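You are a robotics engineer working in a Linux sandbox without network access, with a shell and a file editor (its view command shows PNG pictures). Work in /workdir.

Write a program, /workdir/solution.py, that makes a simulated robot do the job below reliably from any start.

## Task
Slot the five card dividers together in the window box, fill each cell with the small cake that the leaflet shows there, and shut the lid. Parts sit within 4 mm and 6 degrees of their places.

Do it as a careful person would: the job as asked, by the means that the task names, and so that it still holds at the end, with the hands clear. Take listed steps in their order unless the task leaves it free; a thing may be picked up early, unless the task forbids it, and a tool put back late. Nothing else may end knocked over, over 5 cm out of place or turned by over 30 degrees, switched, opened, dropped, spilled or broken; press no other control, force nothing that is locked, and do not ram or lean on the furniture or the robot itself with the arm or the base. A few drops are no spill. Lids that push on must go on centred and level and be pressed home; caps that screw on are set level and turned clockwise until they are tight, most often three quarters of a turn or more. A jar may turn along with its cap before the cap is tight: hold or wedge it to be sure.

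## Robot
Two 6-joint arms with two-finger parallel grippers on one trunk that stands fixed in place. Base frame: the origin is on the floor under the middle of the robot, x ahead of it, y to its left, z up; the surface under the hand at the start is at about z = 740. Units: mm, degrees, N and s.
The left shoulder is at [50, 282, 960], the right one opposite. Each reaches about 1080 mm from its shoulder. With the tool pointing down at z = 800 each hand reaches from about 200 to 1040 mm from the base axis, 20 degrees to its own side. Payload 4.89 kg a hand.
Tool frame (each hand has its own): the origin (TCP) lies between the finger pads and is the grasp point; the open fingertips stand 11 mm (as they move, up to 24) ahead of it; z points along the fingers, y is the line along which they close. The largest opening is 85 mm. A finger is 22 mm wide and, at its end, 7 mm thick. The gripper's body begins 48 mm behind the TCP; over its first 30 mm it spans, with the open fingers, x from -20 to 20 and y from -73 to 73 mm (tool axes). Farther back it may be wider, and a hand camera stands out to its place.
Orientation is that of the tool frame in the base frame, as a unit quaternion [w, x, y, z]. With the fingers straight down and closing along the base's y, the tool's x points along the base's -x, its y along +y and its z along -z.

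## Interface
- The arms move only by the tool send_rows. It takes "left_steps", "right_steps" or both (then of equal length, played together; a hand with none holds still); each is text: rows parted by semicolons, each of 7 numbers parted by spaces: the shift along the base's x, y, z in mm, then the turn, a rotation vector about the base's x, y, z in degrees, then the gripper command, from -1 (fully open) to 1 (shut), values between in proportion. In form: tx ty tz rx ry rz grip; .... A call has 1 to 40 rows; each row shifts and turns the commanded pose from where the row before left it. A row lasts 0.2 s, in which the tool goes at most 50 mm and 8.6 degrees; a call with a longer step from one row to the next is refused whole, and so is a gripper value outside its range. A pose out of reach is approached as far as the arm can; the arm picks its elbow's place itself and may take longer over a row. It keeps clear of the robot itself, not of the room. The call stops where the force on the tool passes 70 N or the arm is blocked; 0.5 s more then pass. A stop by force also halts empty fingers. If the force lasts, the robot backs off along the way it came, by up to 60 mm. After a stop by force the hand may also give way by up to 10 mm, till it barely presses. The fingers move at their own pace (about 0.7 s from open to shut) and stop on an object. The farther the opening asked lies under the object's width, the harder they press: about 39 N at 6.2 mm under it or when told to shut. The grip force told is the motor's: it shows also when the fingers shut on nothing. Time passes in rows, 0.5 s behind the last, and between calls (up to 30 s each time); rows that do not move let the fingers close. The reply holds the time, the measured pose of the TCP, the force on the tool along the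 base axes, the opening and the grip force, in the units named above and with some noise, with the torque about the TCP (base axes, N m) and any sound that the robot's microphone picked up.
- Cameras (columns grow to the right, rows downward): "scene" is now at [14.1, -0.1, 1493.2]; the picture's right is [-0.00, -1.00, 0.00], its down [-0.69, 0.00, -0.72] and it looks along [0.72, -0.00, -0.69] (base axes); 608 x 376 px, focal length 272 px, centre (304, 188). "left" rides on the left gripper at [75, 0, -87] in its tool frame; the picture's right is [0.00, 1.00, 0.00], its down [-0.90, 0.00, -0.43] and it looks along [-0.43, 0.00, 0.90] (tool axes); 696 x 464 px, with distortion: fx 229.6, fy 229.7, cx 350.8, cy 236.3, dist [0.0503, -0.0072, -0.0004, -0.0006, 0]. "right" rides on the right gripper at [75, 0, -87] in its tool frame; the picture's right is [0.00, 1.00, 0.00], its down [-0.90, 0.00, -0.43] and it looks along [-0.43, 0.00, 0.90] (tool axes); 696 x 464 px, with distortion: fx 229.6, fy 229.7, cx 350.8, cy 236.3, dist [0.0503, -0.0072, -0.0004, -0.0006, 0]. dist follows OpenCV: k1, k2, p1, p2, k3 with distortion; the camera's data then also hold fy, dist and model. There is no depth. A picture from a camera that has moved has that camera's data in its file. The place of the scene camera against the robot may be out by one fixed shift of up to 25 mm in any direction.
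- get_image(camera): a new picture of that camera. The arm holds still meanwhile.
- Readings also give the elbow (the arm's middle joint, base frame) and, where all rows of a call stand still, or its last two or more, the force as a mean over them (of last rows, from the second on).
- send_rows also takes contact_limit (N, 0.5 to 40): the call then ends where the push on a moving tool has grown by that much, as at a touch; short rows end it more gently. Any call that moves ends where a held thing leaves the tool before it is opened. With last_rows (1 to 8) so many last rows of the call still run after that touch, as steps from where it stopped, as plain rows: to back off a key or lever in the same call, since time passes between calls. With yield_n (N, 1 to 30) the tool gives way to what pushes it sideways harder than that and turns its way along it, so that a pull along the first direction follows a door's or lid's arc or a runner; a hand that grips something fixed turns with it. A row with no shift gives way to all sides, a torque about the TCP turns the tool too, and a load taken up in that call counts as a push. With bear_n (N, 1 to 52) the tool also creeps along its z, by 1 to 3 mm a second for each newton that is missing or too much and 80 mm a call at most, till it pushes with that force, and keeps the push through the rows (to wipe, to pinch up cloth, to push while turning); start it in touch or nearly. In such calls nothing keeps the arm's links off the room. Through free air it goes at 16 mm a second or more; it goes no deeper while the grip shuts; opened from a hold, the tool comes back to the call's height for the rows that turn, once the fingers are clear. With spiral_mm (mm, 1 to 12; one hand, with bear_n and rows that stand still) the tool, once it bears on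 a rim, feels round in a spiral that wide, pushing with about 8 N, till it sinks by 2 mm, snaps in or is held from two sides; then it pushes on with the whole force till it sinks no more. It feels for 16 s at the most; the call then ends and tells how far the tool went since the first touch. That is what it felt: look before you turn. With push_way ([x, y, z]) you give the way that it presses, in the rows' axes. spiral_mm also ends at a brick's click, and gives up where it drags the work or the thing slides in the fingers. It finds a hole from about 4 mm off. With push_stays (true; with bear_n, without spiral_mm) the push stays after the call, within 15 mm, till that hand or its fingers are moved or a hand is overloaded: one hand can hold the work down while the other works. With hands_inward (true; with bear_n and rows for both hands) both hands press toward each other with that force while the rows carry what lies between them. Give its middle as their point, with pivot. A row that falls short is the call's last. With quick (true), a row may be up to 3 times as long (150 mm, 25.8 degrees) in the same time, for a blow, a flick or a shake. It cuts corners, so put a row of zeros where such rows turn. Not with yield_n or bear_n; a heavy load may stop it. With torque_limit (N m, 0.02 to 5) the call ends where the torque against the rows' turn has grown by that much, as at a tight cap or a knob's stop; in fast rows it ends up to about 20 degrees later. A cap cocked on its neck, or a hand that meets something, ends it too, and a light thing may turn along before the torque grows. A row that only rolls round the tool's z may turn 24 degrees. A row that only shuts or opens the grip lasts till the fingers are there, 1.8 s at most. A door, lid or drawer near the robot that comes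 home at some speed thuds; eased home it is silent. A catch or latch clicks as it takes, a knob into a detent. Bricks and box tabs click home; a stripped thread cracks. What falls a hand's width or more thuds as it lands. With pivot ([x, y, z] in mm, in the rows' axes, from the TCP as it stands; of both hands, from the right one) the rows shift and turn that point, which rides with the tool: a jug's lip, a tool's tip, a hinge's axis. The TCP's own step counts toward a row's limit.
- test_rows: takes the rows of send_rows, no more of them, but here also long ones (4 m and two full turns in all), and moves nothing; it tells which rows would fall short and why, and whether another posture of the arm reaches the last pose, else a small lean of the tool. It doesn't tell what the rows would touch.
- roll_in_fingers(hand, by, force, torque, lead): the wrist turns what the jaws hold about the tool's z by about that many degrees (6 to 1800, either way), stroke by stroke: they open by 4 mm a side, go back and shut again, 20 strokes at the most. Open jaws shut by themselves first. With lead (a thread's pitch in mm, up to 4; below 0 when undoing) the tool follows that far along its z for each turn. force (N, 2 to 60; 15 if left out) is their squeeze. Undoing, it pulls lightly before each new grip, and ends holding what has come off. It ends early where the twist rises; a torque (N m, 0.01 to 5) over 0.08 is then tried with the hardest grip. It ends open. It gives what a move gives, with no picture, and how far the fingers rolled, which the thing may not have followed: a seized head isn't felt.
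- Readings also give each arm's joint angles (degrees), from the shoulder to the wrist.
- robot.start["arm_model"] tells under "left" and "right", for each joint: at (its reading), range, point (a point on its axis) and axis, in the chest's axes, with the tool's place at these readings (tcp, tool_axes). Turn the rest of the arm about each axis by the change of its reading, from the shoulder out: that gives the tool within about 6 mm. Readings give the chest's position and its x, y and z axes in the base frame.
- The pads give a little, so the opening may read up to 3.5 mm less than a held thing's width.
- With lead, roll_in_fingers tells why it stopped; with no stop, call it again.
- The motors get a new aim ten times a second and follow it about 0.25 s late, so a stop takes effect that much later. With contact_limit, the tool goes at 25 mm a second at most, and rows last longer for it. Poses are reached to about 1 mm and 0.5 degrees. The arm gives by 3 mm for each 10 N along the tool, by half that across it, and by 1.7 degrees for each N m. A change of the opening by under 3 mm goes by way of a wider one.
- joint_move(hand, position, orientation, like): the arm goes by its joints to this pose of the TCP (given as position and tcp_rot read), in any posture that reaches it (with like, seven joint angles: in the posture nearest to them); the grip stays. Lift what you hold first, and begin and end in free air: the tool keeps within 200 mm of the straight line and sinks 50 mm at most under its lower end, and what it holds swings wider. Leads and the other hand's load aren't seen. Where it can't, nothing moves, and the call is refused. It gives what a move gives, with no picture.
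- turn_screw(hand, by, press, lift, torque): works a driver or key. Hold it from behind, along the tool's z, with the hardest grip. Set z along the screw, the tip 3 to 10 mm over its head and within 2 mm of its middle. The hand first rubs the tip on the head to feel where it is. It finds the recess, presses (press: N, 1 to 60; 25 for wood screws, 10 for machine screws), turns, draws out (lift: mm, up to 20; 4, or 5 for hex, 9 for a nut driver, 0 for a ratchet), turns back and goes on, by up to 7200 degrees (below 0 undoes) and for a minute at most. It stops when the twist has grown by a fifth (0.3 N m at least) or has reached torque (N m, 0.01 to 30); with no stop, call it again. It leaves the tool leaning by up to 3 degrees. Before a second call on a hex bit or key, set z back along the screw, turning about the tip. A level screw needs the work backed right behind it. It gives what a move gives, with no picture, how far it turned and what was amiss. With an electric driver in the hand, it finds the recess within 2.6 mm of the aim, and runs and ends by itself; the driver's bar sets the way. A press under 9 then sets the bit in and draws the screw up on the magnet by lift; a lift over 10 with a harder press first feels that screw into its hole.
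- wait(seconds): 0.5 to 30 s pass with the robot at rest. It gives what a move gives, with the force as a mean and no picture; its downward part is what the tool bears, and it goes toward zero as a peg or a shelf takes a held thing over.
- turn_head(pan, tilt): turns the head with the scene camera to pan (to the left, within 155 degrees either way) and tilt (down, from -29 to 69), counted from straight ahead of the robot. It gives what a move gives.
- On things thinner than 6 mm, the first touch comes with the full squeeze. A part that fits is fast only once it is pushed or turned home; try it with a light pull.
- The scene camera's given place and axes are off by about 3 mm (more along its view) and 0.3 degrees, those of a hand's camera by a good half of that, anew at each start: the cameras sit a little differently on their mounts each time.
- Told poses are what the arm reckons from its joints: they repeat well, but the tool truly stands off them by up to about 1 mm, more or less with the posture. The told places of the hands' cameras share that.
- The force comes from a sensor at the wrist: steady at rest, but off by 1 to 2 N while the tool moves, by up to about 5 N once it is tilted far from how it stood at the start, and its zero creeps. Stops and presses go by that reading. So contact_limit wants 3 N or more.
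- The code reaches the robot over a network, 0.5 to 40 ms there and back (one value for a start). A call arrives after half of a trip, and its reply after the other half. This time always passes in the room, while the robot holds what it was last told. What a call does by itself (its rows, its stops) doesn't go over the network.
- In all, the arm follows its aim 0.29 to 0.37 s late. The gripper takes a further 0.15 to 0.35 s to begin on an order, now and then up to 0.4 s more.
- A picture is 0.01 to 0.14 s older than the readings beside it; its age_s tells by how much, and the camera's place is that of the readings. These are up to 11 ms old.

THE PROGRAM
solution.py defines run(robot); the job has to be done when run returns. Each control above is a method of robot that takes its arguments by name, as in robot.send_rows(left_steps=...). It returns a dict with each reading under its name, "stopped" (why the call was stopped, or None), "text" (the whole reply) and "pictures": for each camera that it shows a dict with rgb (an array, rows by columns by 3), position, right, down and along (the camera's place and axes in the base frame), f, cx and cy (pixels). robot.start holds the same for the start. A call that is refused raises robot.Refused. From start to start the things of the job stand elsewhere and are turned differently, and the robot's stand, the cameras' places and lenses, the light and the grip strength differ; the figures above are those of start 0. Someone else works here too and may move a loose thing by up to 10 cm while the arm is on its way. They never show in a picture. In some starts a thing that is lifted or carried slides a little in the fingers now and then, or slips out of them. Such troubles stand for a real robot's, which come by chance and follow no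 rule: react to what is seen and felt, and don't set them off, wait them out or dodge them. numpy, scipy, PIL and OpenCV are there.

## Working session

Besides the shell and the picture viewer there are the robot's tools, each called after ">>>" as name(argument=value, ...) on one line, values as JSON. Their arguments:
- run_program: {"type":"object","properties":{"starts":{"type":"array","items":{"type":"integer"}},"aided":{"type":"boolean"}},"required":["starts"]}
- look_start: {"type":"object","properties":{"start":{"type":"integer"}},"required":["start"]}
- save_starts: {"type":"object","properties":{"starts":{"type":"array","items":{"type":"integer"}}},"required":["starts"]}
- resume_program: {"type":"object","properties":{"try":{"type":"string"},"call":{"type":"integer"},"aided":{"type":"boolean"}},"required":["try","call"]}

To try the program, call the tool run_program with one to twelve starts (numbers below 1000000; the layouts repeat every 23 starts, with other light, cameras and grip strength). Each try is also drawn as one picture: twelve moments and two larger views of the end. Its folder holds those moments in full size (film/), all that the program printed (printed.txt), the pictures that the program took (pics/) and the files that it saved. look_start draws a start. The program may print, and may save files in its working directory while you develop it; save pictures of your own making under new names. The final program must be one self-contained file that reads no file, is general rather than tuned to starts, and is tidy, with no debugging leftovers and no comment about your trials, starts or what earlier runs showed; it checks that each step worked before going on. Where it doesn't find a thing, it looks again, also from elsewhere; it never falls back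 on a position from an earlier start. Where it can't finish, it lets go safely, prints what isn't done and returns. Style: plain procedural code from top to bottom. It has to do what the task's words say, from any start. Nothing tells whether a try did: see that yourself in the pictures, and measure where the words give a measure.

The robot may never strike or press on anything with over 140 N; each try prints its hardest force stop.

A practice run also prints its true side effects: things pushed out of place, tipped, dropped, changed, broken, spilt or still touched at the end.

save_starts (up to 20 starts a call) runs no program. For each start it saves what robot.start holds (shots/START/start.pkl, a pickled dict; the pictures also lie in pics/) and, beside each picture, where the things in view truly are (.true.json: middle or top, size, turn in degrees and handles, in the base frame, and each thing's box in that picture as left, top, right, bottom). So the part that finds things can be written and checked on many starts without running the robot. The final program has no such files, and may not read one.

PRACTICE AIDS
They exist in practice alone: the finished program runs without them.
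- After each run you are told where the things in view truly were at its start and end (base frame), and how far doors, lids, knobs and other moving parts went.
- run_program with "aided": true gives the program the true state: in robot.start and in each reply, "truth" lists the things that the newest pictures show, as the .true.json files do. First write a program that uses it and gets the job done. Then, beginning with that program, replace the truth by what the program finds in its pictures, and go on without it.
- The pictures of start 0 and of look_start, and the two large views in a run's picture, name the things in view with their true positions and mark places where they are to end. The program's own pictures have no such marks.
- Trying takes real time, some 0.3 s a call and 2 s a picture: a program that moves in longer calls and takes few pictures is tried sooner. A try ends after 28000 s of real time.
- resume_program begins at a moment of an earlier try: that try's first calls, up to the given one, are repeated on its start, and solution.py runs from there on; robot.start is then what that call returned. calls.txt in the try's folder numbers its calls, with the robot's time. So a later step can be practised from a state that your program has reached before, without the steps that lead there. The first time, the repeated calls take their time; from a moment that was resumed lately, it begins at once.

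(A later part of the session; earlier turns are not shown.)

```bash
cd /workdir; cat dev/p0_head.py dev/p1_geom.py dev/p2_clear.py dev/p3_move.py
```

```text
"""Packs a window box: slots in five card dividers, sets ten small cakes as the leaflet shows, shuts the lid.

Lengths are in mm, angles in degrees, all in the robot's base frame unless said otherwise.
A tool pose is (x, y, z, yaw, pitch): the fingers always close along a level line, yaw turns the tool about the
vertical, and pitch leans it about the closing line (0 is straight down, positive points it away from its camera).
The box frame has x along the box, y toward the hinge and z up from the table's base frame zero.
"""
import cv2
import numpy as np
from scipy import ndimage, optimize, sparse, spatial
from scipy.spatial.transform import Rotation

TABLE_Z = 740.0
BOARD_Z = TABLE_Z + 12.0
FLOOR_Z = BOARD_Z + 2.5
RIM_Z = BOARD_Z + 46.0
BOARD_HALF = np.array([160.0, 360.0])
BOX_X, BOX_Y, WALL = 152.5, 63.5, 2.5
LID_LENGTH, LID_SKIRT, LID_OPEN = 131.0, 19.0, 127.0
LONG_CARD, SHORT_CARD, CARD_HEIGHT, CARD_THICK = 298.0, 120.0, 28.0, 3.0
SLOTS = (-90.0, -30.0, 30.0, 90.0)
CAKE_HEIGHT, CAKE_RADIUS = 38.0, 21.5
KINDS = ("steamed", "sesame", "coconut", "chocolate", "yam")
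SIDE = {"left": 1.0, "right": -1.0}
OTHER = {"left": "right", "right": "left"}
UP = np.array([0.0, 0.0, 1.0])
RING = np.stack([np.cos(np.arange(24) * np.pi / 12), np.sin(np.arange(24) * np.pi / 12), np.zeros(24)], 1)

state = {}


class Trouble(Exception):
    """A step did not work."""


# ---------------------------------------------------------------- geometry

def turn_z(angle):
    c, s = np.cos(np.radians(angle)), np.sin(np.radians(angle))
    return np.array([[c, -s, 0.0], [s, c, 0.0], [0.0, 0.0, 1.0]])


def heading(angle):
    return turn_z(angle)[:, 0]


def wrap(angle):
    return (angle + 180.0) % 360.0 - 180.0


def to_world(frame, points):
    """Points of a level frame (x, y, yaw) in the base frame."""
    return np.asarray(points, float) @ turn_z(frame[2]).T + [frame[0], frame[1], 0.0]


def to_frame(frame, points):
    return (np.asarray(points, float) - [frame[0], frame[1], 0.0]) @ turn_z(frame[2])


def into_frames(frames, points):
    """The x and y of points (columns) in each of many level frames (rows)."""
    offset = np.asarray(points, float)[None, :, :2] - frames[:, None, :2]
    c, s = np.cos(np.radians(frames[:, 2:])), np.sin(np.radians(frames[:, 2:]))
    return np.stack([c * offset[..., 0] + s * offset[..., 1], c * offset[..., 1] - s * offset[..., 0]], -1)


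def out_of_frames(frames, points):
    """The base frame's x and y of points (columns) that are given in each of many level frames (rows)."""
    x, y = np.asarray(points, float).T[:2]
    c, s = np.cos(np.radians(frames[:, 2:])), np.sin(np.radians(frames[:, 2:]))
    return np.stack([frames[:, :1] + c * x - s * y, frames[:, 1:2] + s * x + c * y], -1)


def outside(points, low, high):
    """How far level points lie outside a rectangle; negative inside it."""
    beyond = np.maximum(np.subtract(low, points), np.subtract(points, high))
    return np.linalg.norm(np.maximum(beyond, 0.0), axis=-1) + np.minimum(beyond.max(-1), 0.0)


def combinations(*choices):
    """Every way to take one of each, as rows."""
    return np.stack(np.meshgrid(*choices, indexing="ij"), -1).reshape(-1, len(choices)).astype(float)


def tool_axes(poses):
    """Rotation matrices, whose columns are the tool's axes, of one tool pose or of many."""
    yaw, pitch = np.radians(np.asarray(poses)[..., 3]), np.radians(np.asarray(poses)[..., 4])
    cy, sy, cp, sp = np.cos(yaw), np.sin(yaw), np.cos(pitch), np.sin(pitch)
    x = np.stack([-cy * cp, -sy * cp, -sp], -1)
    y = np.stack([-sy, cy, 0.0 * cy], -1)
    z = np.stack([cy * sp, sy * sp, -cp], -1)
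    return np.stack([x, y, z], -1)


def raised(pose, height):
    return np.asarray(pose, float) + [0.0, 0.0, height, 0.0, 0.0]


def backed(pose, distance):
    """The pose drawn back along the fingers."""
    pose = np.array(pose, float)
    pose[..., :3] -= tool_axes(pose)[..., 2] * distance
    return pose


def between(waypoints, step=12.0, turn=5.0):
    """Poses along straight lines through the waypoints, the first one included."""
    poses = [np.array(waypoints[:1], float)]
    for a, b in zip(waypoints[:-1], waypoints[1:]):
        change = np.asarray(b, float) - a
        count = int(max(1, np.ceil(np.linalg.norm(change[:3]) / step), np.ceil(np.linalg.norm(change[3:]) / turn)))
        poses.append(a + change * np.linspace(0, 1, count + 1)[1:, None])
    return np.vstack(poses)


# ---------------------------------------------------------------- the arms' reach

SHOULDER_X, SHOULDER_Y, SHOULDER_Z = 60.0, 420.0, 960.0
UPPER_ARM, FOREARM, WRIST_ASIDE, WRIST_LINK, WRIST_TO_TCP = 425.0, 392.0, 134.0, 100.0, 242.0


def arm_shape(hand, poses):
    """How the arm stands at tool poses: spare reach, wrist roll, nearness to a straight wrist, joint places."""
    poses = np.atleast_2d(poses)
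    axes = tool_axes(poses)
    shoulder = np.array([SHOULDER_X, SIDE[hand] * SHOULDER_Y, SHOULDER_Z])
    wrist = poses[:, :3] - WRIST_TO_TCP * axes[:, :, 2]
    away = wrist - shoulder
    radius = np.maximum(np.hypot(away[:, 0], away[:, 1]), WRIST_ASIDE + 1.0)
    swing = np.arctan2(away[:, 1], away[:, 0]) + SIDE[hand] * np.arcsin(WRIST_ASIDE / radius)
    outward = np.stack([np.cos(swing), np.sin(swing), 0.0 * swing], -1)
    across = np.stack([-np.sin(swing), np.cos(swing), 0.0 * swing], -1)
    link = np.cross(axes[:, :, 2], across)
    bend = np.linalg.norm(link, axis=1)
    link /= np.maximum(bend, 1e-6)[:, None]
    inner = wrist - WRIST_LINK * link
    forearm_end = inner + SIDE[hand] * (WRIST_ASIDE - 7.0) * across
    out, up = ((inner - shoulder) * outward).sum(1), inner[:, 2] - SHOULDER_Z
    span = np.hypot(out, up)
    cosine = np.clip((UPPER_ARM ** 2 + span ** 2 - FOREARM ** 2) / (2 * UPPER_ARM * span), -1, 1)
    rise = np.arctan2(up, out) + np.arccos(cosine)
    elbow = shoulder + UPPER_ARM * (np.cos(rise)[:, None] * outward + np.sin(rise)[:, None] * [0, 0, 1.0])
    roll = np.degrees(np.arctan2((axes[:, :, 1] * -link).sum(1), -(axes[:, :, 0] * link).sum(1)))
    roll += 360.0 * np.round((poses[:, 3] - np.degrees(swing) - roll) / 360.0)
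    return {"spare": UPPER_ARM + FOREARM - span, "span": span, "roll": roll, "bend": bend, "link_up": link[:, 2],
            "link_out": (link * outward).sum(1), "wrist": wrist, "inner": inner, "forearm_end": forearm_end,
            "elbow": elbow}


def reachable(hand, poses, spare=6.0):
    shape = arm_shape(hand, poses)
    return ((shape["spare"] > spare) & (shape["span"] > 260.0) & (abs(shape["roll"]) < 166.0)
            & (shape["bend"] > 0.45) & (shape["link_out"] > -0.2))


# ---------------------------------------------------------------- clearance

def tip_lead(width):
    """How far the fingertips stand ahead of the TCP at this opening."""
    return np.sqrt(57.0 ** 2 - (width / 2 - 6.0) ** 2) - 33.0


def hand_balls(width):
    """The hand as balls (x, y, z, radius) in the tool frame."""
    tip, half, balls = tip_lead(width), width / 2, []
    for side in (-1, 1):
        for x in (-7.7, 0.0, 7.7):
            balls += [(x, side * (half + 3.2), tip - back, 3.5) for back in (3.2, 10, 18, 26, 34)]
        for x in (-2.5, 2.5):
            balls += [(x, side * (half + 6), tip - back, 6) for back in (11, 20, 29, 37)]
        for x in (-6.0, 6.0):
            balls += [(x, side * (half + 18), tip - 54, 14), (x, side * (0.5 * half + 36), tip / 2 - 64, 15)]
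        balls += [(0, side * 52, -80, 21), (0, side * 22, -69, 21)]
    balls += [(0, 0, z, 42) for z in (-110, -145, -180)] + [(-42, 0, -105, 24), (48, 0, -115, 22)]
    balls += [(88, y, z, 24) for y in (-10, 10) for z in (-82, -116)]
    return np.array(balls, float)


def block(frame, middle, half, lean=0.0):
    """An obstacle: a cuboid given in a level frame and leaned about that frame's x."""
    axes = turn_z(frame[2]) @ Rotation.from_euler("x", -lean, degrees=True).as_matrix()
    return to_world(frame, middle), axes, np.array(half, float)


def lid_point(x, along, above, angle):
    """A point of the lid in the box frame: so far from the hinge along the lid and so far outside its top."""
    c, s = np.cos(np.radians(angle)), np.sin(np.radians(angle))
    x, along, above = np.broadcast_arrays(x, along, above)
    return np.stack([x, BOX_Y - along * c + above * s, RIM_Z + 1.0 + along * s + above * c], -1)


def lid_blocks(box, angle):
    middle, side = LID_LENGTH / 2, LID_SKIRT / 2
    return [block(box, lid_point(0, middle, 0, angle), (BOX_X + 4, middle, 2), angle),
            block(box, lid_point(0, LID_LENGTH - 1, 1 - side, angle), (BOX_X + 4, 2, side + 1), angle),
            block(box, lid_point(BOX_X + 2, middle, 1 - side, angle), (2, middle, side + 1), angle),
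            block(box, lid_point(-BOX_X - 2, middle, 1 - side, angle), (2, middle, side + 1), angle)]


def wall_blocks(box):
    return [block(box, middle, half) for side in (-1, 1) for middle, half in (
        ((0, side * (BOX_Y - WALL / 2), RIM_Z - 23), (BOX_X, WALL / 2, 23)),
        ((side * (BOX_X - WALL / 2), 0, RIM_Z - 23), (WALL / 2, BOX_Y, 23)))]


def seat(card, box):
    """The frame of a card that sits in the box."""
    return np.array([*to_world(box, (card["slot"], 0, 0))[:2], box[2] + (90.0 if card["length"] == SHORT_CARD else 0)])


def cakes_at(*places):
    return [cake for cake in state["cakes"] if cake["where"] in places]


def cards_at(*places):
    return [card for card in state["cards"] if card["where"] in places]


def cake_blocks(cake, half):
    return [block((*cake["middle"][:2], yaw), (0, 0, cake["middle"][2]), (half, half, half + 2)) for yaw in (0.0, 45.0)]


def box_blocks():
    """The walls of the box and the cards in it."""
    return wall_blocks(state["box"]) + [block(seat(card, state["box"]) + card["off"], (0, 0, FLOOR_Z + 14),
                                              (card["length"] / 2, 1.5, 14)) for card in cards_at("box")]


def room_blocks():
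    """The robot's own base, the leaflet and the wall behind the table, and the wall on its left with the door's lever.

    The table stands in that corner, so the walls are reckoned from the board, and kept wide of until it is found.
    """
    corner = (*state["board"][:2], 0.0) if "board" in state else (780.0, -80.0, 0.0)
    return [block(np.zeros(3), (0, 0, 480), (320, 600, 480)), block(corner, (665, 0, 900), (300, 900, 400)),
            block(corner, (-200, 875, 1000), (900, 200, 700)), block(corner, (-300, 660, 1045), (85, 58, 30))]


def obstacles(skip=(), box=None):
    """All that is known to stand on the table, but for the things in skip ("box", "lid", "table" or records)."""
    def kept(thing):
        return not any(thing is other or (isinstance(thing, str) and thing == other) for other in skip)

    blocks = []
    box = state.get("box") if box is None else box
    if kept("table"):
        blocks += room_blocks() + [block(np.zeros(3), (1100, 0, TABLE_Z - 50), (560, 900, 50))]
        if "board" in state:
            blocks.append(block(state["board"], (0, 0, TABLE_Z), (*BOARD_HALF, BOARD_Z - TABLE_Z)))
    if box is not None and kept("box"):
        blocks.append(block(box, (0, 0, RIM_Z - 23), (BOX_X, BOX_Y, 23)))
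    if box is not None and kept("lid"):
        blocks += lid_blocks(box, state["lid"])
    for card in state["cards"]:
        if kept(card) and card["where"] == "rack":
            blocks.append(block(card["frame"], (0, 0, BOARD_Z + 14), (card["length"] / 2, 3, 14)))
        if kept("table") and card["where"] != "rack":
            blocks.append(block(card["frame"], (0, 0, BOARD_Z + 5), (card["length"] / 2, 8, 5)))
    for cake in filter(kept, cakes_at("table", "astray")):
        blocks += cake_blocks(cake, 19.0)
    return blocks


def gaps(points, radii, blocks):
    """Least distance from balls (rows: poses, columns: balls) to the obstacles, for each row."""
    least = np.full(points.shape[0], 1e3)
    low, high = points.min((0, 1)) - 110.0, points.max((0, 1)) + 110.0
    for middle, axes, half in blocks:
        extent = abs(axes) @ half
        if np.any(middle + extent < low) or np.any(middle - extent > high):
            continue
        beyond = abs((points - middle) @ axes) - half
        distance = np.linalg.norm(np.maximum(beyond, 0), axis=-1) + np.minimum(beyond.max(-1), 0)
        least = np.minimum(least, (distance - radii).min(1))
    return least


def clearance(hand, poses, width, blocks, load=None):
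    """Room between the obstacles and the hand, its load (balls in the tool frame) and the wrist, at each pose."""
    poses = np.atleast_2d(poses)
    balls = hand_balls(width) if load is None else np.vstack([hand_balls(width), load])
    points = poses[:, None, :3] + balls[:, :3] @ tool_axes(poses).transpose(0, 2, 1)
    shape = arm_shape(hand, poses)
    wrist, inner, end, elbow = (shape[name] for name in ("wrist", "inner", "forearm_end", "elbow"))
    arm = np.stack([wrist, 1.25 * wrist - 0.25 * inner, inner, (inner + end) / 2, end,
                    *(end + part * (elbow - end) for part in (0.15, 0.3, 0.5, 1.0))], 1)
    radii = np.append(balls[:, 3], [62, 50, 66, 50, 66, 54, 50, 50, 70])
    return gaps(np.concatenate([points, arm], 1), radii, blocks)


def room_along(hand, paths, widths, blocks):
    """The least clearance along each path (rows: paths, columns: poses); -1000 where the arm does not reach."""
    paths = np.asarray(paths, float)
    room = np.full(len(paths), -1e3)
    rows = np.flatnonzero(reachable(hand, paths.reshape(-1, 5), 8.0).reshape(paths.shape[:2]).all(1))
    room[rows] = 1e3
    for column, width in enumerate(np.broadcast_to(widths, paths.shape[1])):
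        rows = rows[room[rows] > 0.0]
        if len(rows):
            room[rows] = np.minimum(room[rows], clearance(hand, paths[rows, column], width, blocks))
    return room


# ---------------------------------------------------------------- moving

CARRY_GRID, CARRY_MARGIN, CARRY_LEVELS = 20.0, 14.0, np.arange(860.0, 1001.0, 20.0)


def measured(hand):
    """The TCP's place and axes as last read."""
    reading = state["reading"]
    w, x, y, z = reading[hand + "_tcp_rot"]
    return np.array(reading[hand + "_position"], float), Rotation.from_quat([x, y, z, w]).as_matrix()


def take_measured_pose(hand):
    """Notes where the tool stands as the pose from which it goes on, with the yaw that the wrist is wound to."""
    place, axes = measured(hand)
    yaw = np.degrees(np.arctan2(-axes[0, 1], axes[1, 1]))
    pose = np.array([*place, yaw, np.degrees(np.arctan2(axes[:, 2] @ heading(yaw), -axes[2, 2]))])
    pose[3] -= 360.0 * round(arm_shape(hand, pose)["roll"][0] / 360.0)
    state["pose"][hand] = pose


def begin(robot):
    state.clear()
    state.update(robot=robot, reading=robot.start, pose={}, width={}, load={}, held={}, mount={}, white={},
                 lid=LID_OPEN, cards=[], cakes=[], kinds=[])
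    for hand in SIDE:
        state["width"][hand] = 85.0
        state["load"][hand] = state["held"][hand] = None
        state["mount"][hand] = np.zeros(3)
        take_measured_pose(hand)


def send(hand, steps, **options):
    """Plays rows of shifts and turns with the hand's opening. Returns why the robot stopped short, or None."""
    command = float(np.clip(1.0 - state["width"][hand] / 42.5, -1.0, 1.0))
    rows = "; ".join(" ".join("%.4f" % value for value in (*step, command)) for step in steps)
    state["reading"] = state["robot"].send_rows(**{hand + "_steps": rows}, **options)
    return state["reading"]["stopped"]


def rest(hand):
    """Lets a moment pass and reads the hand anew. Returns why the robot stopped short, or None."""
    return send(hand, np.zeros((1, 6)))


def grip_force(hand):
    return state["reading"][hand + "_grip_force"]


def opening(hand):
    return state["reading"][hand + "_gripper_width"]


def squeeze(hand):
    """The grip force as a mean over several readings, since a cake is held more gently than one reading tells."""
    forces = [grip_force(hand)]
    while len(forces) < 4 and sum(forces) < 2.6:
        rest(hand)
        forces.append(grip_force(hand))
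    return np.mean(forces)


def holds(hand):
    return squeeze(hand) > 0.3 and opening(hand) > 1.2


def play_rows(hand, poses, **options):
    """One row for each of up to 40 poses. Returns why the robot stopped short, or None."""
    (place, axes), steps = measured(hand), []
    for pose in poses:
        steps.append([*(pose[:3] - place), *Rotation.from_matrix(tool_axes(pose) @ axes.T).as_rotvec(degrees=True)])
        place, axes = pose[:3], tool_axes(pose)
    stop = send(hand, steps, **options)
    state["pose"][hand] = np.array(poses[-1], float)
    if np.linalg.norm(measured(hand)[0] - place) > 7.0 or np.linalg.norm(measured(hand)[1] - axes) > 0.04:
        stop = stop or "it fell short"
    if stop:
        take_measured_pose(hand)
    return stop


def play(hand, poses, **options):
    """Goes through the poses, and on after an alarm of a lost load that is still felt. Returns why it did not."""
    poses, alarms = np.asarray(poses, float), 0
    while len(poses):
        stop = play_rows(hand, poses[:40], **options)
        if not stop:
            poses = poses[40:]
        elif "left the tool" in stop and alarms < 4 and holds(hand):
            away = np.linalg.norm((poses[:40] - state["pose"][hand]) * (1, 1, 1, 6, 6), axis=1)
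            poses, alarms = poses[away.argmin():], alarms + 1
        else:
            return stop
    return None


def glide(hand, waypoints, step=40.0, turn=6.5):
    """Goes through the waypoints on straight lines; a stop on the way is trouble."""
    poses = between([state["pose"][hand], *waypoints], step, turn)[1:]
    stop = play(hand, poses)
    if stop:
        raise Trouble("the %s hand was stopped: %s" % (hand, stop))


def feel(hand, goal, limit, step=2.0):
    """Creeps to the goal or to a touch. Tells whether it touched."""
    return play(hand, between([state["pose"][hand], goal], step, 1.0)[1:], contact_limit=limit) is not None


def set_opening(hand, width):
    """Moves the fingers and waits till they rest."""
    calm, needed = 0, 2 if width < state["width"][hand] else 1
    state["width"][hand] = width
    for _ in range(8):
        stop = rest(hand)
        calm = calm + 1 if not stop and (abs(opening(hand) - width) < 1.6 or grip_force(hand) > 0.6) else 0
        if calm == needed:
            break


def within_reach(hand, pose, spare=15.0):
    """The pose, drawn toward the shoulder as far as the arm needs."""
    pose = np.array(pose, float)
    inward = np.array([SHOULDER_X, SIDE[hand] * SHOULDER_Y]) - pose[:2]
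    for _ in range(4):
        pose[:2] += inward / np.linalg.norm(inward) * max(0.0, spare - arm_shape(hand, pose)["spare"][0]) * 1.15
    return pose


def near_edge(places):
    """How far places lie within the strip from which a dropped cake could roll over the table's front edge."""
    return np.maximum(state["board"][0] - 70.0 - places[..., 0], 0.0)


def carrying_cost(places):
    """Things are best carried low, and as little as can be over the box, its lid or the table's front edge."""
    over_box = outside(to_frame(state["box"], places)[:, :2], (-BOX_X, -BOX_Y), (BOX_X, 130.0)) < 22.0
    return (1.0 + 8.0 * over_box + 0.075 * near_edge(places)) * (1.0 + (places[:, 2] - CARRY_LEVELS[0]) / 40.0)


def cheapest_chain(places, costs, first, last):
    """The places in a grid, each a neighbour of the one before, that lead from first to last at the least cost."""
    pairs = spatial.KDTree(places).query_pairs(1.8 * CARRY_GRID, output_type="ndarray")
    lengths = np.linalg.norm(places[pairs[:, 0]] - places[pairs[:, 1]], axis=1)
    graph = sparse.csr_matrix((lengths * costs[pairs].mean(1), pairs.T), shape=(len(places),) * 2)
    before, chain = sparse.csgraph.dijkstra(graph, False, last, return_predecessors=True)[1], [first]
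    while chain[-1] != last:
        chain.append(before[chain[-1]])
    return chain


def carrying_route(hand, start, goal, width, blocks, load, ends):
    """Waypoints for a loaded hand, which turns in the first part of its way; ends is the room at start and goal."""
    axes = np.arange(600.0, 1021.0, CARRY_GRID), np.arange(-560.0, 561.0, CARRY_GRID), CARRY_LEVELS
    places = combinations(*axes)
    gone, left = (np.linalg.norm(places[:, :2] - end[:2], axis=1) for end in (start, goal))
    part = np.clip(1.4 * gone / (gone + left + 1.0), 0.0, 1.0)[:, None]
    poses = np.column_stack([places, start[3:] + part * (goal[3:] - start[3:])])
    room, near = np.full(len(poses), -1e3), gone + left < gone[left.argmin()] + 500.0
    for level in CARRY_LEVELS:
        rows = np.flatnonzero(near & (places[:, 2] == level) & reachable(hand, poses, 8.0))
        room[rows] = clearance(hand, poses[rows], width, blocks, load) if len(rows) else 0.0
    lack = np.minimum(CARRY_MARGIN, np.minimum(ends[0] + 0.2 * gone, ends[1] + 0.2 * left)) - room
    costs = carrying_cost(places) + 20.0 * np.clip(lack, 0.0, 50.0)
    first, last = (np.argmin(np.linalg.norm((places - end[:3]) * (1.0, 1.0, 0.2), axis=1) + np.clip(lack, 0.0, 50.0))
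                   for end in (start, goal))
    way, field = poses[cheapest_chain(places, costs, first, last)], costs.reshape([len(axis) for axis in axes])

    def cost_along(waypoints):
        line = between(waypoints * (1, 1, 1, 0, 0), 5.0)[:, :3]
        values = ndimage.map_coordinates(field, (line - places[0]).T / CARRY_GRID, order=1, mode="nearest")
        return np.linalg.norm(np.diff(line, axis=0), axis=1) @ (values[1:] + values[:-1])

    kept = [0]
    while kept[-1] < len(way) - 1:
        kept.append(next(later for later in range(len(way) - 1, kept[-1], -1)
                         if cost_along(way[[kept[-1], later]]) <= 1.03 * cost_along(way[kept[-1]:later + 1])))
    return [*way[kept], goal]


def plan_route(hand, start, goal, width, blocks, load=None):
    """Waypoints from start to goal through free air, as low as is safe; None if there are none."""
    ends, wanted = clearance(hand, [start, goal], width, blocks, load), 24.0 if load is None else CARRY_MARGIN - 4.0

    def spare(waypoints, first, last):
        """The room to spare over a margin that grows from what the two ends have."""
        poses = between(waypoints, 15.0, 6.0)
        if not reachable(hand, poses[1:], 3.0).all():
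            return -1e3
        way = np.append(0.0, np.cumsum(np.linalg.norm(np.diff(poses * [1, 1, 1, 2, 2], axis=0), axis=1)))
        room = clearance(hand, poses, width, blocks, load)
        margin = np.minimum(wanted, np.minimum(first + 0.2 * way, last + 0.2 * (way[-1] - way)))
        return np.min(room - margin) if room.min() > min(5.0, ends.min() - 1.0) else -1e3

    def way_up(pose, room, height):
        rise = max(0.0, height - pose[2])
        tops = [raised(pose, rise), backed(pose, rise / max(0.5, np.cos(np.radians(pose[4]))))]
        tops += [tops[0] + [*(20.0 + 0.4 * rise) * heading(yaw), 0, 0] for yaw in range(0, 360, 45)]
        return best_of([within_reach(hand, top) for top in tops], lambda top: spare([pose, top], room, 24.0))[0]

    def routes():
        if load is not None and np.linalg.norm(goal[:2] - start[:2]) > 50.0 and max(start[2], goal[2]) < 1000.0:
            yield carrying_route(hand, start, goal, width, blocks, load, ends)
        yield [goal]
        for height in (830, 860, 890, 930, 970, 1010, 1060, 1120):
            up, down = way_up(start, ends[0], height), way_up(goal, ends[1], height)
            yield [up, down, goal]
            yield [up, *(within_reach(hand, [*via[:4], 0.0], 40.0) for via in (up, down)), down, goal]

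    route, left = best_of(routes(), lambda route: spare([start, *route], *ends))
    return route if left > -1e3 else None


def best_of(choices, spare):
    """The first choice with next to no lack of room, else the one that lacks least; and its room to spare."""
    best = (None, -1e9)
    for choice in choices:
        best = max(best, (choice, spare(choice)), key=lambda pair: pair[1])
        if best[1] > -2.5:
            break
    return best


def rest_pose(hand):
    return np.array([330.0, SIDE[hand] * 400.0, 1140.0, 0.0, 0.0])


def travel(hand, goal, width=None, skip=(), alone=True):
    """Goes to the goal round all known things, with the other hand out of the way."""
    other = OTHER[hand]
    if alone and np.linalg.norm(state["pose"][other] - rest_pose(other)) > 20.0:
        travel(other, rest_pose(other), alone=False)
    start, goal = state["pose"][hand], np.asarray(goal, float)
    widest = state["width"][hand] if width is None else max(width, state["width"][hand])
    route = plan_route(hand, start, goal, widest, obstacles(skip), state["load"][hand])
    if route is None:
        raise Trouble("the %s hand finds no way to %s" % (hand, np.round(goal)))
    if width is not None:
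        state["width"][hand] = width
    poses, corner = [], start
    for via in route:
        if np.linalg.norm(via - corner) > 0.01:
            poses += [*between([corner, via], 40.0, 6.8)[1:], via]
        corner = via
    stop = play(hand, poses or [goal])
    if stop:
        raise Trouble("the %s hand was stopped: %s" % (hand, stop))
    if np.linalg.norm(measured(hand)[0] - goal[:3]) > 1.5:
        glide(hand, [goal, goal])
```

```bash
cd /workdir; cat dev/p4_see.py dev/p5_find.py
```

```text
# ---------------------------------------------------------------- pictures

def project(view, points):
    """Pixels (column, row) of points; what lies behind the camera or far outside its view goes to (-99, -99)."""
    local = (np.asarray(points, float) - view["place"]) @ view["axes"]
    depth = np.maximum(local[..., 2], 1e-3)
    x, y = local[..., 0] / depth, local[..., 1] / depth
    square = np.minimum(x * x + y * y, 4.0)
    k1, k2, p1, p2, k3 = view["dist"]
    gain = 1.0 + square * (k1 + square * (k2 + square * k3))
    bent = np.stack([x * gain + 2 * p1 * x * y + p2 * (square + 2 * x * x),
                     y * gain + 2 * p2 * x * y + p1 * (square + 2 * y * y)], -1)
    return np.where(square[..., None] < 4.0, bent * view["focal"] + view["centre"], -99.0)


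def sample(image, pixels):
    """The image's values between its pixels; zero outside it."""
    flat = np.asarray(pixels, np.float32).reshape(-1, 2)
    grid = np.resize(flat, (len(flat) // 1000 + 1, min(len(flat), 1000), 2))
    values = cv2.remap(image, grid, None, cv2.INTER_LINEAR)
    return values.reshape(-1, *image.shape[2:])[:len(flat)].reshape(*np.shape(pixels)[:-1], *image.shape[2:])


def rays(view, pixels):
    """Unit directions from the camera through these pixels."""
    (fx, fy), (cx, cy) = view["focal"], view["centre"]
    lens = np.array([[fx, 0, cx], [0, fy, cy], [0, 0, 1.0]])
    flat = cv2.undistortPoints(np.reshape(pixels, (-1, 1, 2)).astype(float), lens, view["dist"])[:, 0]
    directions = np.column_stack([flat, np.ones(len(flat))]) @ view["axes"].T
    return directions / np.linalg.norm(directions, axis=1, keepdims=True)


def outline(view, points):
    """A mask of the convex body with these corners."""
    mask = np.zeros(view["rgb"].shape[:2], np.uint8)
    pixels = project(view, points).reshape(-1, 2)
    pixels = pixels[pixels[:, 0] != -99.0]
    if len(pixels) > 2:
        cv2.fillConvexPoly(mask, cv2.convexHull(np.round(pixels).astype(np.int32)), 1)
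    return mask > 0


def make_view(hand, shot, tool, width):
    """A hand camera's picture with its geometry, and a mask of what the gripper leaves free."""
    place, axes = tool
    view = {"hand": hand, "rgb": np.asarray(shot["rgb"], np.float32), "tool": tool, "told": np.array(shot["position"]),
            "place": np.array(shot["position"]) + axes @ state["mount"][hand], "dist": np.array(shot["dist"], float),
            "axes": np.array([shot["right"], shot["down"], shot["along"]]).T,
            "focal": np.array([shot["f"], shot["fy"]]), "centre": np.array([shot["cx"], shot["cy"]]) - 0.5}
    tip, hidden = tip_lead(width), np.zeros(view["rgb"].shape[:2], bool)
    for side in (-1, 1):
        pad = combinations((-13, 13), side * np.array([width / 2 - 1, width / 2 + 10]), (tip + 1, tip - 40))
        link = combinations((-16, 16), side * np.array([width / 2, width / 2 + 20]), (tip - 30, tip - 45))
        root = combinations((-20, 20), side * np.array([10.0, 76.0]), (-58, -66))
        hidden |= outline(view, place + pad @ axes.T) | outline(view, place + np.vstack([link, root]) @ axes.T)
    hidden[378:] = True
    view["free"] = (~hidden).astype(np.float32)
    view["grey"] = cv2.GaussianBlur(view["rgb"].mean(2) / 170.0, (0, 0), 0.6)
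    return view


def edge(start, end, bright, spacing=2.0):
    """Pairs of points along a straight edge: on its bright side and on its dark side."""
    start, end = np.asarray(start, float), np.asarray(end, float)
    points = np.linspace(start, end, max(2, int(np.linalg.norm(end - start) / spacing)))
    return np.stack([points + bright, points - bright], 1)


def contrast(view, pairs, level=0.2):
    """For each pair of points, how much brighter the first is, levelling off toward 1; 0 where they are hidden."""
    pixels = project(view, pairs)
    grey = sample(view["grey"], pixels)
    step = grey[..., 0] - grey[..., 1]
    return step / (abs(step) + level) * (sample(view["free"], pixels).min(-1) > 0.99)


def climb(score, start, steps, rounds=2, precision=0.02):
    """The nearest peak of a function, found with a simplex whose first steps are given."""
    start, steps = np.asarray(start, float), np.asarray(steps, float)
    best = np.zeros(len(start))
    for size in 0.4 ** np.arange(rounds):
        simplex = best + size * np.vstack([np.zeros(len(start)), np.eye(len(start))])
        best = optimize.minimize(lambda x: -score(start + x * steps), best, method="Nelder-Mead",
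                                 options={"initial_simplex": simplex, "xatol": precision, "fatol": 1.0}).x
    return start + best * steps


def calibrate_camera(hand, views):
    """Finds where the camera truly sits, from the edges of the open finger pads, and what white looks like to it."""
    near, far, tip, root, pairs = 9.5, -10.5, 10.3, -24.9, []
    for side in (-1, 1):
        face, rubber, back = side * 42.5, side * 45.3, side * 50.5
        pairs += [edge((near, rubber, tip - 2), (near, rubber, root + 2), (0, side * 0.45, 0), 1.5),
                  edge((near, rubber + side, root), (near, back - side, root), (0, 0, 0.6), 0.4),
                  edge((near, back, tip - 22), (near, back, root + 2), (0, -side * 0.45, 0), 1.5),
                  edge((near, face + side, tip), (near, back - side, tip), (0, 0, 0.8), 0.4),
                  edge((near - 2, face, tip), (far + 3, face, tip), (0, -side * 0.5, 0), 1.5),
                  edge((far, face, tip - 4), (far, face, root + 4), (0, -side * 0.6, 0), 1.5)]
    view = dict(views[0], grey=np.max([view["grey"] for view in views], 0), free=np.ones_like(views[0]["free"]))
    place, axes = view["tool"]
    pads = place + np.vstack(pairs) @ axes.T

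    def score(shift):
        return contrast(dict(view, place=view["told"] + axes @ shift), pads).mean()

    shifts = combinations(np.arange(-5, 6), np.arange(-5, 6), np.arange(-6, 7, 2))
    state["mount"][hand] = climb(score, max(shifts, key=score), [0.7] * 3, 3)
    table, seen = combinations(np.arange(640, 1100, 10), np.arange(-500, 500, 10), [TABLE_Z]), []
    for view in views:
        view["place"] = view["told"] + view["tool"][1] @ state["mount"][hand]
        pixels = project(view, table)
        seen.append(sample(view["rgb"], pixels)[sample(view["free"], pixels) > 0.99])
    seen = np.vstack(seen)
    seen = seen[seen.sum(1) > np.percentile(seen.sum(1), 30)]
    blueness = seen[:, 2] / (seen[:, 0] + 1.0)
    state["white"][hand] = np.median(seen[abs(blueness / np.percentile(blueness, 75) - 1.0) < 0.2], 0)


def ramp(values, zero, one):
    return np.clip((values - zero) / (one - zero), 0.0, 1.0)


def tones(view):
    """Red and blue against green, and light, for each pixel: as logarithms that are zero on the white table."""
    if "tones" not in view:
        logs = np.log((cv2.GaussianBlur(view["rgb"], (0, 0), 0.6) + 6.0) / (state["white"][view["hand"]] + 6.0))
        view["tones"] = np.float32([logs[..., 0] - logs[..., 1], logs[..., 2] - logs[..., 1], logs.mean(2)])
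    return view["tones"]


def colour(view, name):
    """For each pixel, how well it has the colour of a kind of cake, of the lid, the board, the cards or white."""
    if name not in view:
        red, blue, light = tones(view)
        rules = {
            "steamed": ((red, 0.15, 0.3), (red - blue, 0.06, 0.16), (blue - 0.4 * light, 0.02, 0.14),
                        (blue, -0.08, 0.02), (light + 2.2 * red, -0.25, 0.0)),
            "sesame": ((-blue - 1.6 * red, 0.06, 0.15), (blue, -0.24, -0.38), (red, 0.07, 0.14)),
            "coconut": ((red, -0.04, -0.18), (blue, -0.12, -0.3)),
            "chocolate": ((light, -0.6, -0.85), (red, 0.1, 0.17), (blue + 0.9 * red, 0.03, 0.12),
                          (blue, 0.16, 0.08), (light + 2.2 * red, 0.0, -0.2)),
            "yam": ((blue, 0.12, 0.3), (blue - red, -0.08, 0.04), (red, 0.04, 0.12)),
            "lid": ((red, -0.02, -0.1), (blue, 0.03, 0.12), (light, -0.25, -0.45)),
            "board": ((blue, -0.15, -0.23), (red, 0.08, 0.15), (-blue - 1.6 * red, 0.15, 0.06)),
            "card": ((blue + 0.9 * red, 0.1, 0.03), (red, 0.1, 0.17), (light, -0.7, -0.95)),
            "white": ((abs(red), 0.14, 0.08), (abs(blue + 0.04), 0.18, 0.1), (light, -0.95, -0.7))}
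        view[name] = np.min([ramp(*rule) for rule in rules[name]], 0) * view["free"]
    return view[name]


def share(views, name, points):
    """How much of a colour the views show at these points, as a mean over those that see them."""
    total, count = 0.0, 0.3
    for view in views:
        pixels = project(view, points)
        total, count = total + sample(colour(view, name), pixels), count + sample(view["free"], pixels)
    return total / count


# ---------------------------------------------------------------- finding the board, the box and the cards

def raster(height, pitch):
    """Points of a level grid over the table."""
    x, y = np.meshgrid(np.arange(560.0, 1150.0, pitch), np.arange(-640.0, 640.0, pitch), indexing="ij")
    return np.stack([x, y, np.full_like(x, height)], -1)


def mean_grey(views, points):
    """The brightness at these points as a mean over the views that see them, the nearer ones counting more."""
    total, count = 0.0, 1e-6
    for view in views:
        pixels = project(view, points)
        weight = sample(view["free"], pixels) * (300.0 / np.linalg.norm(points - view["place"], axis=-1)) ** 3
        total, count = total + weight * sample(view["grey"], pixels), count + weight
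    return np.float32(total / count)


def best_place(probes, yaws, pitch):
    """The level frame in which the probes (a map over the raster, points of the frame) add up to the most."""
    margin, best = int(440 / pitch), (-1e9, None)
    padded = [np.pad(np.float32(values), margin) for values, _ in probes]
    rows, columns = probes[0][0].shape
    for yaw in yaws:
        total = np.zeros((rows, columns), np.float32)
        for values, (_, points) in zip(padded, probes):
            for row, column, _ in np.round(to_world((0, 0, yaw), points) / pitch).astype(int) + margin:
                total += values[row:row + rows, column:column + columns] / len(points)
        if total.max() > best[0]:
            best = (total.max(), np.array([*raster(0, pitch).reshape(-1, 3)[total.argmax(), :2], yaw]))
    return best[1]


def find_board(views):
    """The wooden board's frame, or None."""
    points = raster(BOARD_Z, 3.0)
    wood, square = share(views, "board", points), RING[:, :2] / abs(RING[:, :2]).max(1, keepdims=True)
    inner, outer = (np.pad(square * (BOARD_HALF + margin), ((0, 0), (0, 1))) for margin in (-12.0, 12.0))
    guess = best_place([(wood, inner), (-wood, outer)], np.arange(-10.0, 11.0, 2.0), 3.0)
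    near = outside(to_frame(guess, points)[..., :2], -BOARD_HALF, BOARD_HALF) < 25.0
    points = points[ndimage.binary_opening(wood > 0.55, iterations=2) & near]
    if len(points) < 5000:
        return None
    middle, size, yaw = cv2.minAreaRect(np.float32(points[:, :2]))
    return np.array([*middle, yaw - 90.0 * round(yaw / 90.0)]) if np.allclose(sorted(size), 2 * BOARD_HALF, 0, 25) else None


def rim_pairs():
    """Both edges of the bright top of each wall of the box."""
    pairs = []
    for side in (-1, 1):
        for depth, inward in ((0.0, -1.2), (WALL, 1.2)):
            x, y = side * (BOX_X - depth), side * (BOX_Y - depth)
            pairs += [edge((8 - BOX_X, y, RIM_Z), (BOX_X - 8, y, RIM_Z), (0, side * inward, 0), 6.0),
                      edge((x, 8 - BOX_Y, RIM_Z), (x, BOX_Y - 8, RIM_Z), (side * inward, 0, 0), 3.0)]
    return np.vstack(pairs)


def fit_frame(views, pairs, guess, spread, turn):
    """The level frame near the guess in which the edges show best, and how well they show (0 to 1)."""
    def scores(frames):
        points = np.array([to_world(frame, pairs) for frame in frames])
        far = np.linalg.norm(np.subtract(frames, guess)[:, :2], axis=1) / spread
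        return np.mean([contrast(view, points).mean(1) for view in views], 0) - 0.015 * far ** 2

    frame = np.array(guess, float)
    steps = np.arange(-spread, spread + 0.1, 1.0)
    turns = np.arange(-turn, turn + 0.01, 0.5)
    for _ in range(2):
        across = [frame + [*(step * heading(frame[2] + 90)[:2]), change] for step in steps for change in turns]
        frame = across[np.argmax(scores(across))]
        along = [frame + step * heading(frame[2]) for step in steps]
        frame = along[np.argmax(scores(along))]
        steps, turns = np.arange(-2.0, 2.1, 1.0), np.array([-0.4, 0.0, 0.4])
    frame = climb(lambda frame: scores([frame])[0], frame, (0.7, 0.7, 0.25), 2, 0.05)
    seen = np.mean([sample(view["free"], project(view, to_world(frame, pairs[:, 0]))).mean() for view in views])
    return frame, scores([frame])[0] / max(seen, 0.3)


def facing(views, point, distance):
    """The views that show this point from no farther than that over the table."""
    return [view for view in views if np.hypot(*(view["place"][:2] - point[:2])) < distance
            and sample(view["free"], project(view, [point]))[0] > 0.5]


def find_box(views):
    """The box's frame, from its dark lid frame and then from its rim, or None."""
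    lengthwise, probes = np.linspace(-145, 145, 15), []
    for bar in (lid_point(lengthwise, 6.0, 0.0, state["lid"]), lid_point(lengthwise, 126.0, -5.0, state["lid"])):
        probes.append((share(views, "lid", raster(bar[0, 2], 3.0)), bar))
    for along in (40.0, 70.0, 100.0):
        ends = lid_point([-BOX_X, BOX_X], along, -4.0, state["lid"])
        probes.append((0.3 * share(views, "lid", raster(ends[0, 2], 3.0)), ends))
    probes.append((share(views, "white", raster(RIM_Z, 3.0)), combinations(np.linspace(-140, 140, 5), (-50, 0, 50), [0])))
    guess = best_place(probes, np.arange(-180.0, 180.0, 2.5), 3.0)
    near = facing(views, np.array([*guess[:2], RIM_Z]), 330.0)
    box, quality = fit_frame(near, rim_pairs(), guess, 12.0, 4.0) if near else (None, 0.0)
    return box if quality > 0.1 else None


def card_pairs(length, top, ends=True):
    """Both edges of an upright card's bright top, and the ends of its dark face."""
    pairs = []
    for side in (-1, 1):
        y = side * CARD_THICK / 2
        pairs.append(edge((3 - length / 2, y, top), (length / 2 - 3, y, top), (0, -side * 1.2, 0), length / 30))
        if ends:
            x = side * length / 2
            pairs.append(edge((x, 0, top - 2), (x, 0, top - 20), (side * 1.3, 0, 0), 1.0))
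    return np.vstack(pairs)


def find_cards(views):
    """The five dividers in their rack, the long one first, or none."""
    top = BOARD_Z + CARD_HEIGHT
    places = [(0.0, 0.0, LONG_CARD)] + [(-75.0, -38.0 * count, SHORT_CARD) for count in range(1, 5)]
    grey = mean_grey(views, raster(top, 1.5))
    ridges = np.clip((grey - cv2.GaussianBlur(grey, (0, 0), 2.0)) * 15.0, -0.6, 0.6)
    lines = np.vstack([combinations(np.arange(5 - length / 2, length / 2, 10) + x, [y], [0]) for x, y, length in places])
    faces = share(views, "card", raster(top - 8, 1.5))
    yaws = [state["board"][2] + quarter + change for quarter in (0, 90, 180, -90) for change in (-0.7, 0.0, 0.7)]
    rack, cards = best_place([(ridges + 0.5 * faces, lines)], yaws, 1.5), []
    near = facing(views, to_world(rack, (-75.0, -76.0, top)), 400.0)
    if not near:
        return []
    rack, quality = fit_frame(near, np.vstack([card_pairs(length, top) + [x, y, 0] for x, y, length in places]),
                              rack, 14.0, 1.0)
    for (x, y, length), slot in zip(places, (0.0, *SLOTS)):
        frame = np.array([*to_world(rack, (x, y, 0))[:2], rack[2]])
        cards.append({"frame": frame, "length": length, "slot": slot, "off": np.zeros(3), "proud": 0.0,
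                      "where": "rack"})
    return cards if quality > 0.05 else []


# ---------------------------------------------------------------- reading the leaflet

PRINTED = {"steamed": (0.16, 0.12, -0.06), "sesame": (0.17, -0.37, -0.09), "coconut": (-0.06, 0.0, 0.1),
           "chocolate": (0.04, 0.05, -0.56), "yam": (0.06, 0.26, -0.16)}  # red and blue against green, and light


def leaflet_panels(view):
    """The dark four-cornered pictures that the view shows at the back of the table, upright and squared up."""
    y, z = np.meshgrid(np.arange(560.0, -560.0, -1.5), np.arange(960.0, 640.0, -1.5))
    x = state["board"][0] + 387.0 + 0.35 * (z - TABLE_Z)
    picture = sample(view["rgb"], project(view, np.stack([x, y, z], -1)))
    grey, panels = cv2.GaussianBlur(picture.mean(2), (0, 0), 1.0), []
    dark = ndimage.binary_fill_holes(grey < 0.66 * ndimage.grey_closing(grey, 71))
    dark = ndimage.binary_opening(dark, np.ones((13, 13)))
    for contour in cv2.findContours(np.uint8(dark), cv2.RETR_EXTERNAL, cv2.CHAIN_APPROX_NONE)[0]:
        contour = np.float32(contour[:, 0])
        corners = contour[np.argmax(contour @ np.array([(-1, -1), (1, -1), (1, 1), (-1, 1)]).T, 0)]
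        if max(1500.0, 0.85 * cv2.contourArea(contour)) < cv2.contourArea(corners) < 9000.0:
            warp = cv2.getPerspectiveTransform(corners, np.float32([(0, 0), (155, 0), (155, 68), (0, 68)]))
            panels.append(cv2.warpPerspective(picture, warp, (155, 68)))
    return panels


def read_panel(panel):
    """How badly a picture matches a packed box (hinge at the top), and the kind of cake in each of its cells."""
    logs = np.log(panel + 6.0) - np.log(np.median(panel, (0, 1)) + 6.0)
    tones = np.stack([logs[..., 0] - logs[..., 1], logs[..., 2] - logs[..., 1], logs.mean(2)], -1)
    cells = np.array([tones[row - 7:row + 8, column - 7:column + 8].mean((0, 1))
                      for column in range(17, 155, 31) for row in (17, 51)])
    misses = np.linalg.norm((cells[:, None] - np.array([PRINTED[kind] for kind in KINDS])) * (1.5, 1, 0.7), axis=-1)
    kinds = [KINDS[index] for index in misses.argmin(1)]
    return misses.min(1).mean() if all(kinds.count(kind) == 2 for kind in KINDS) else 1e3, kinds
```

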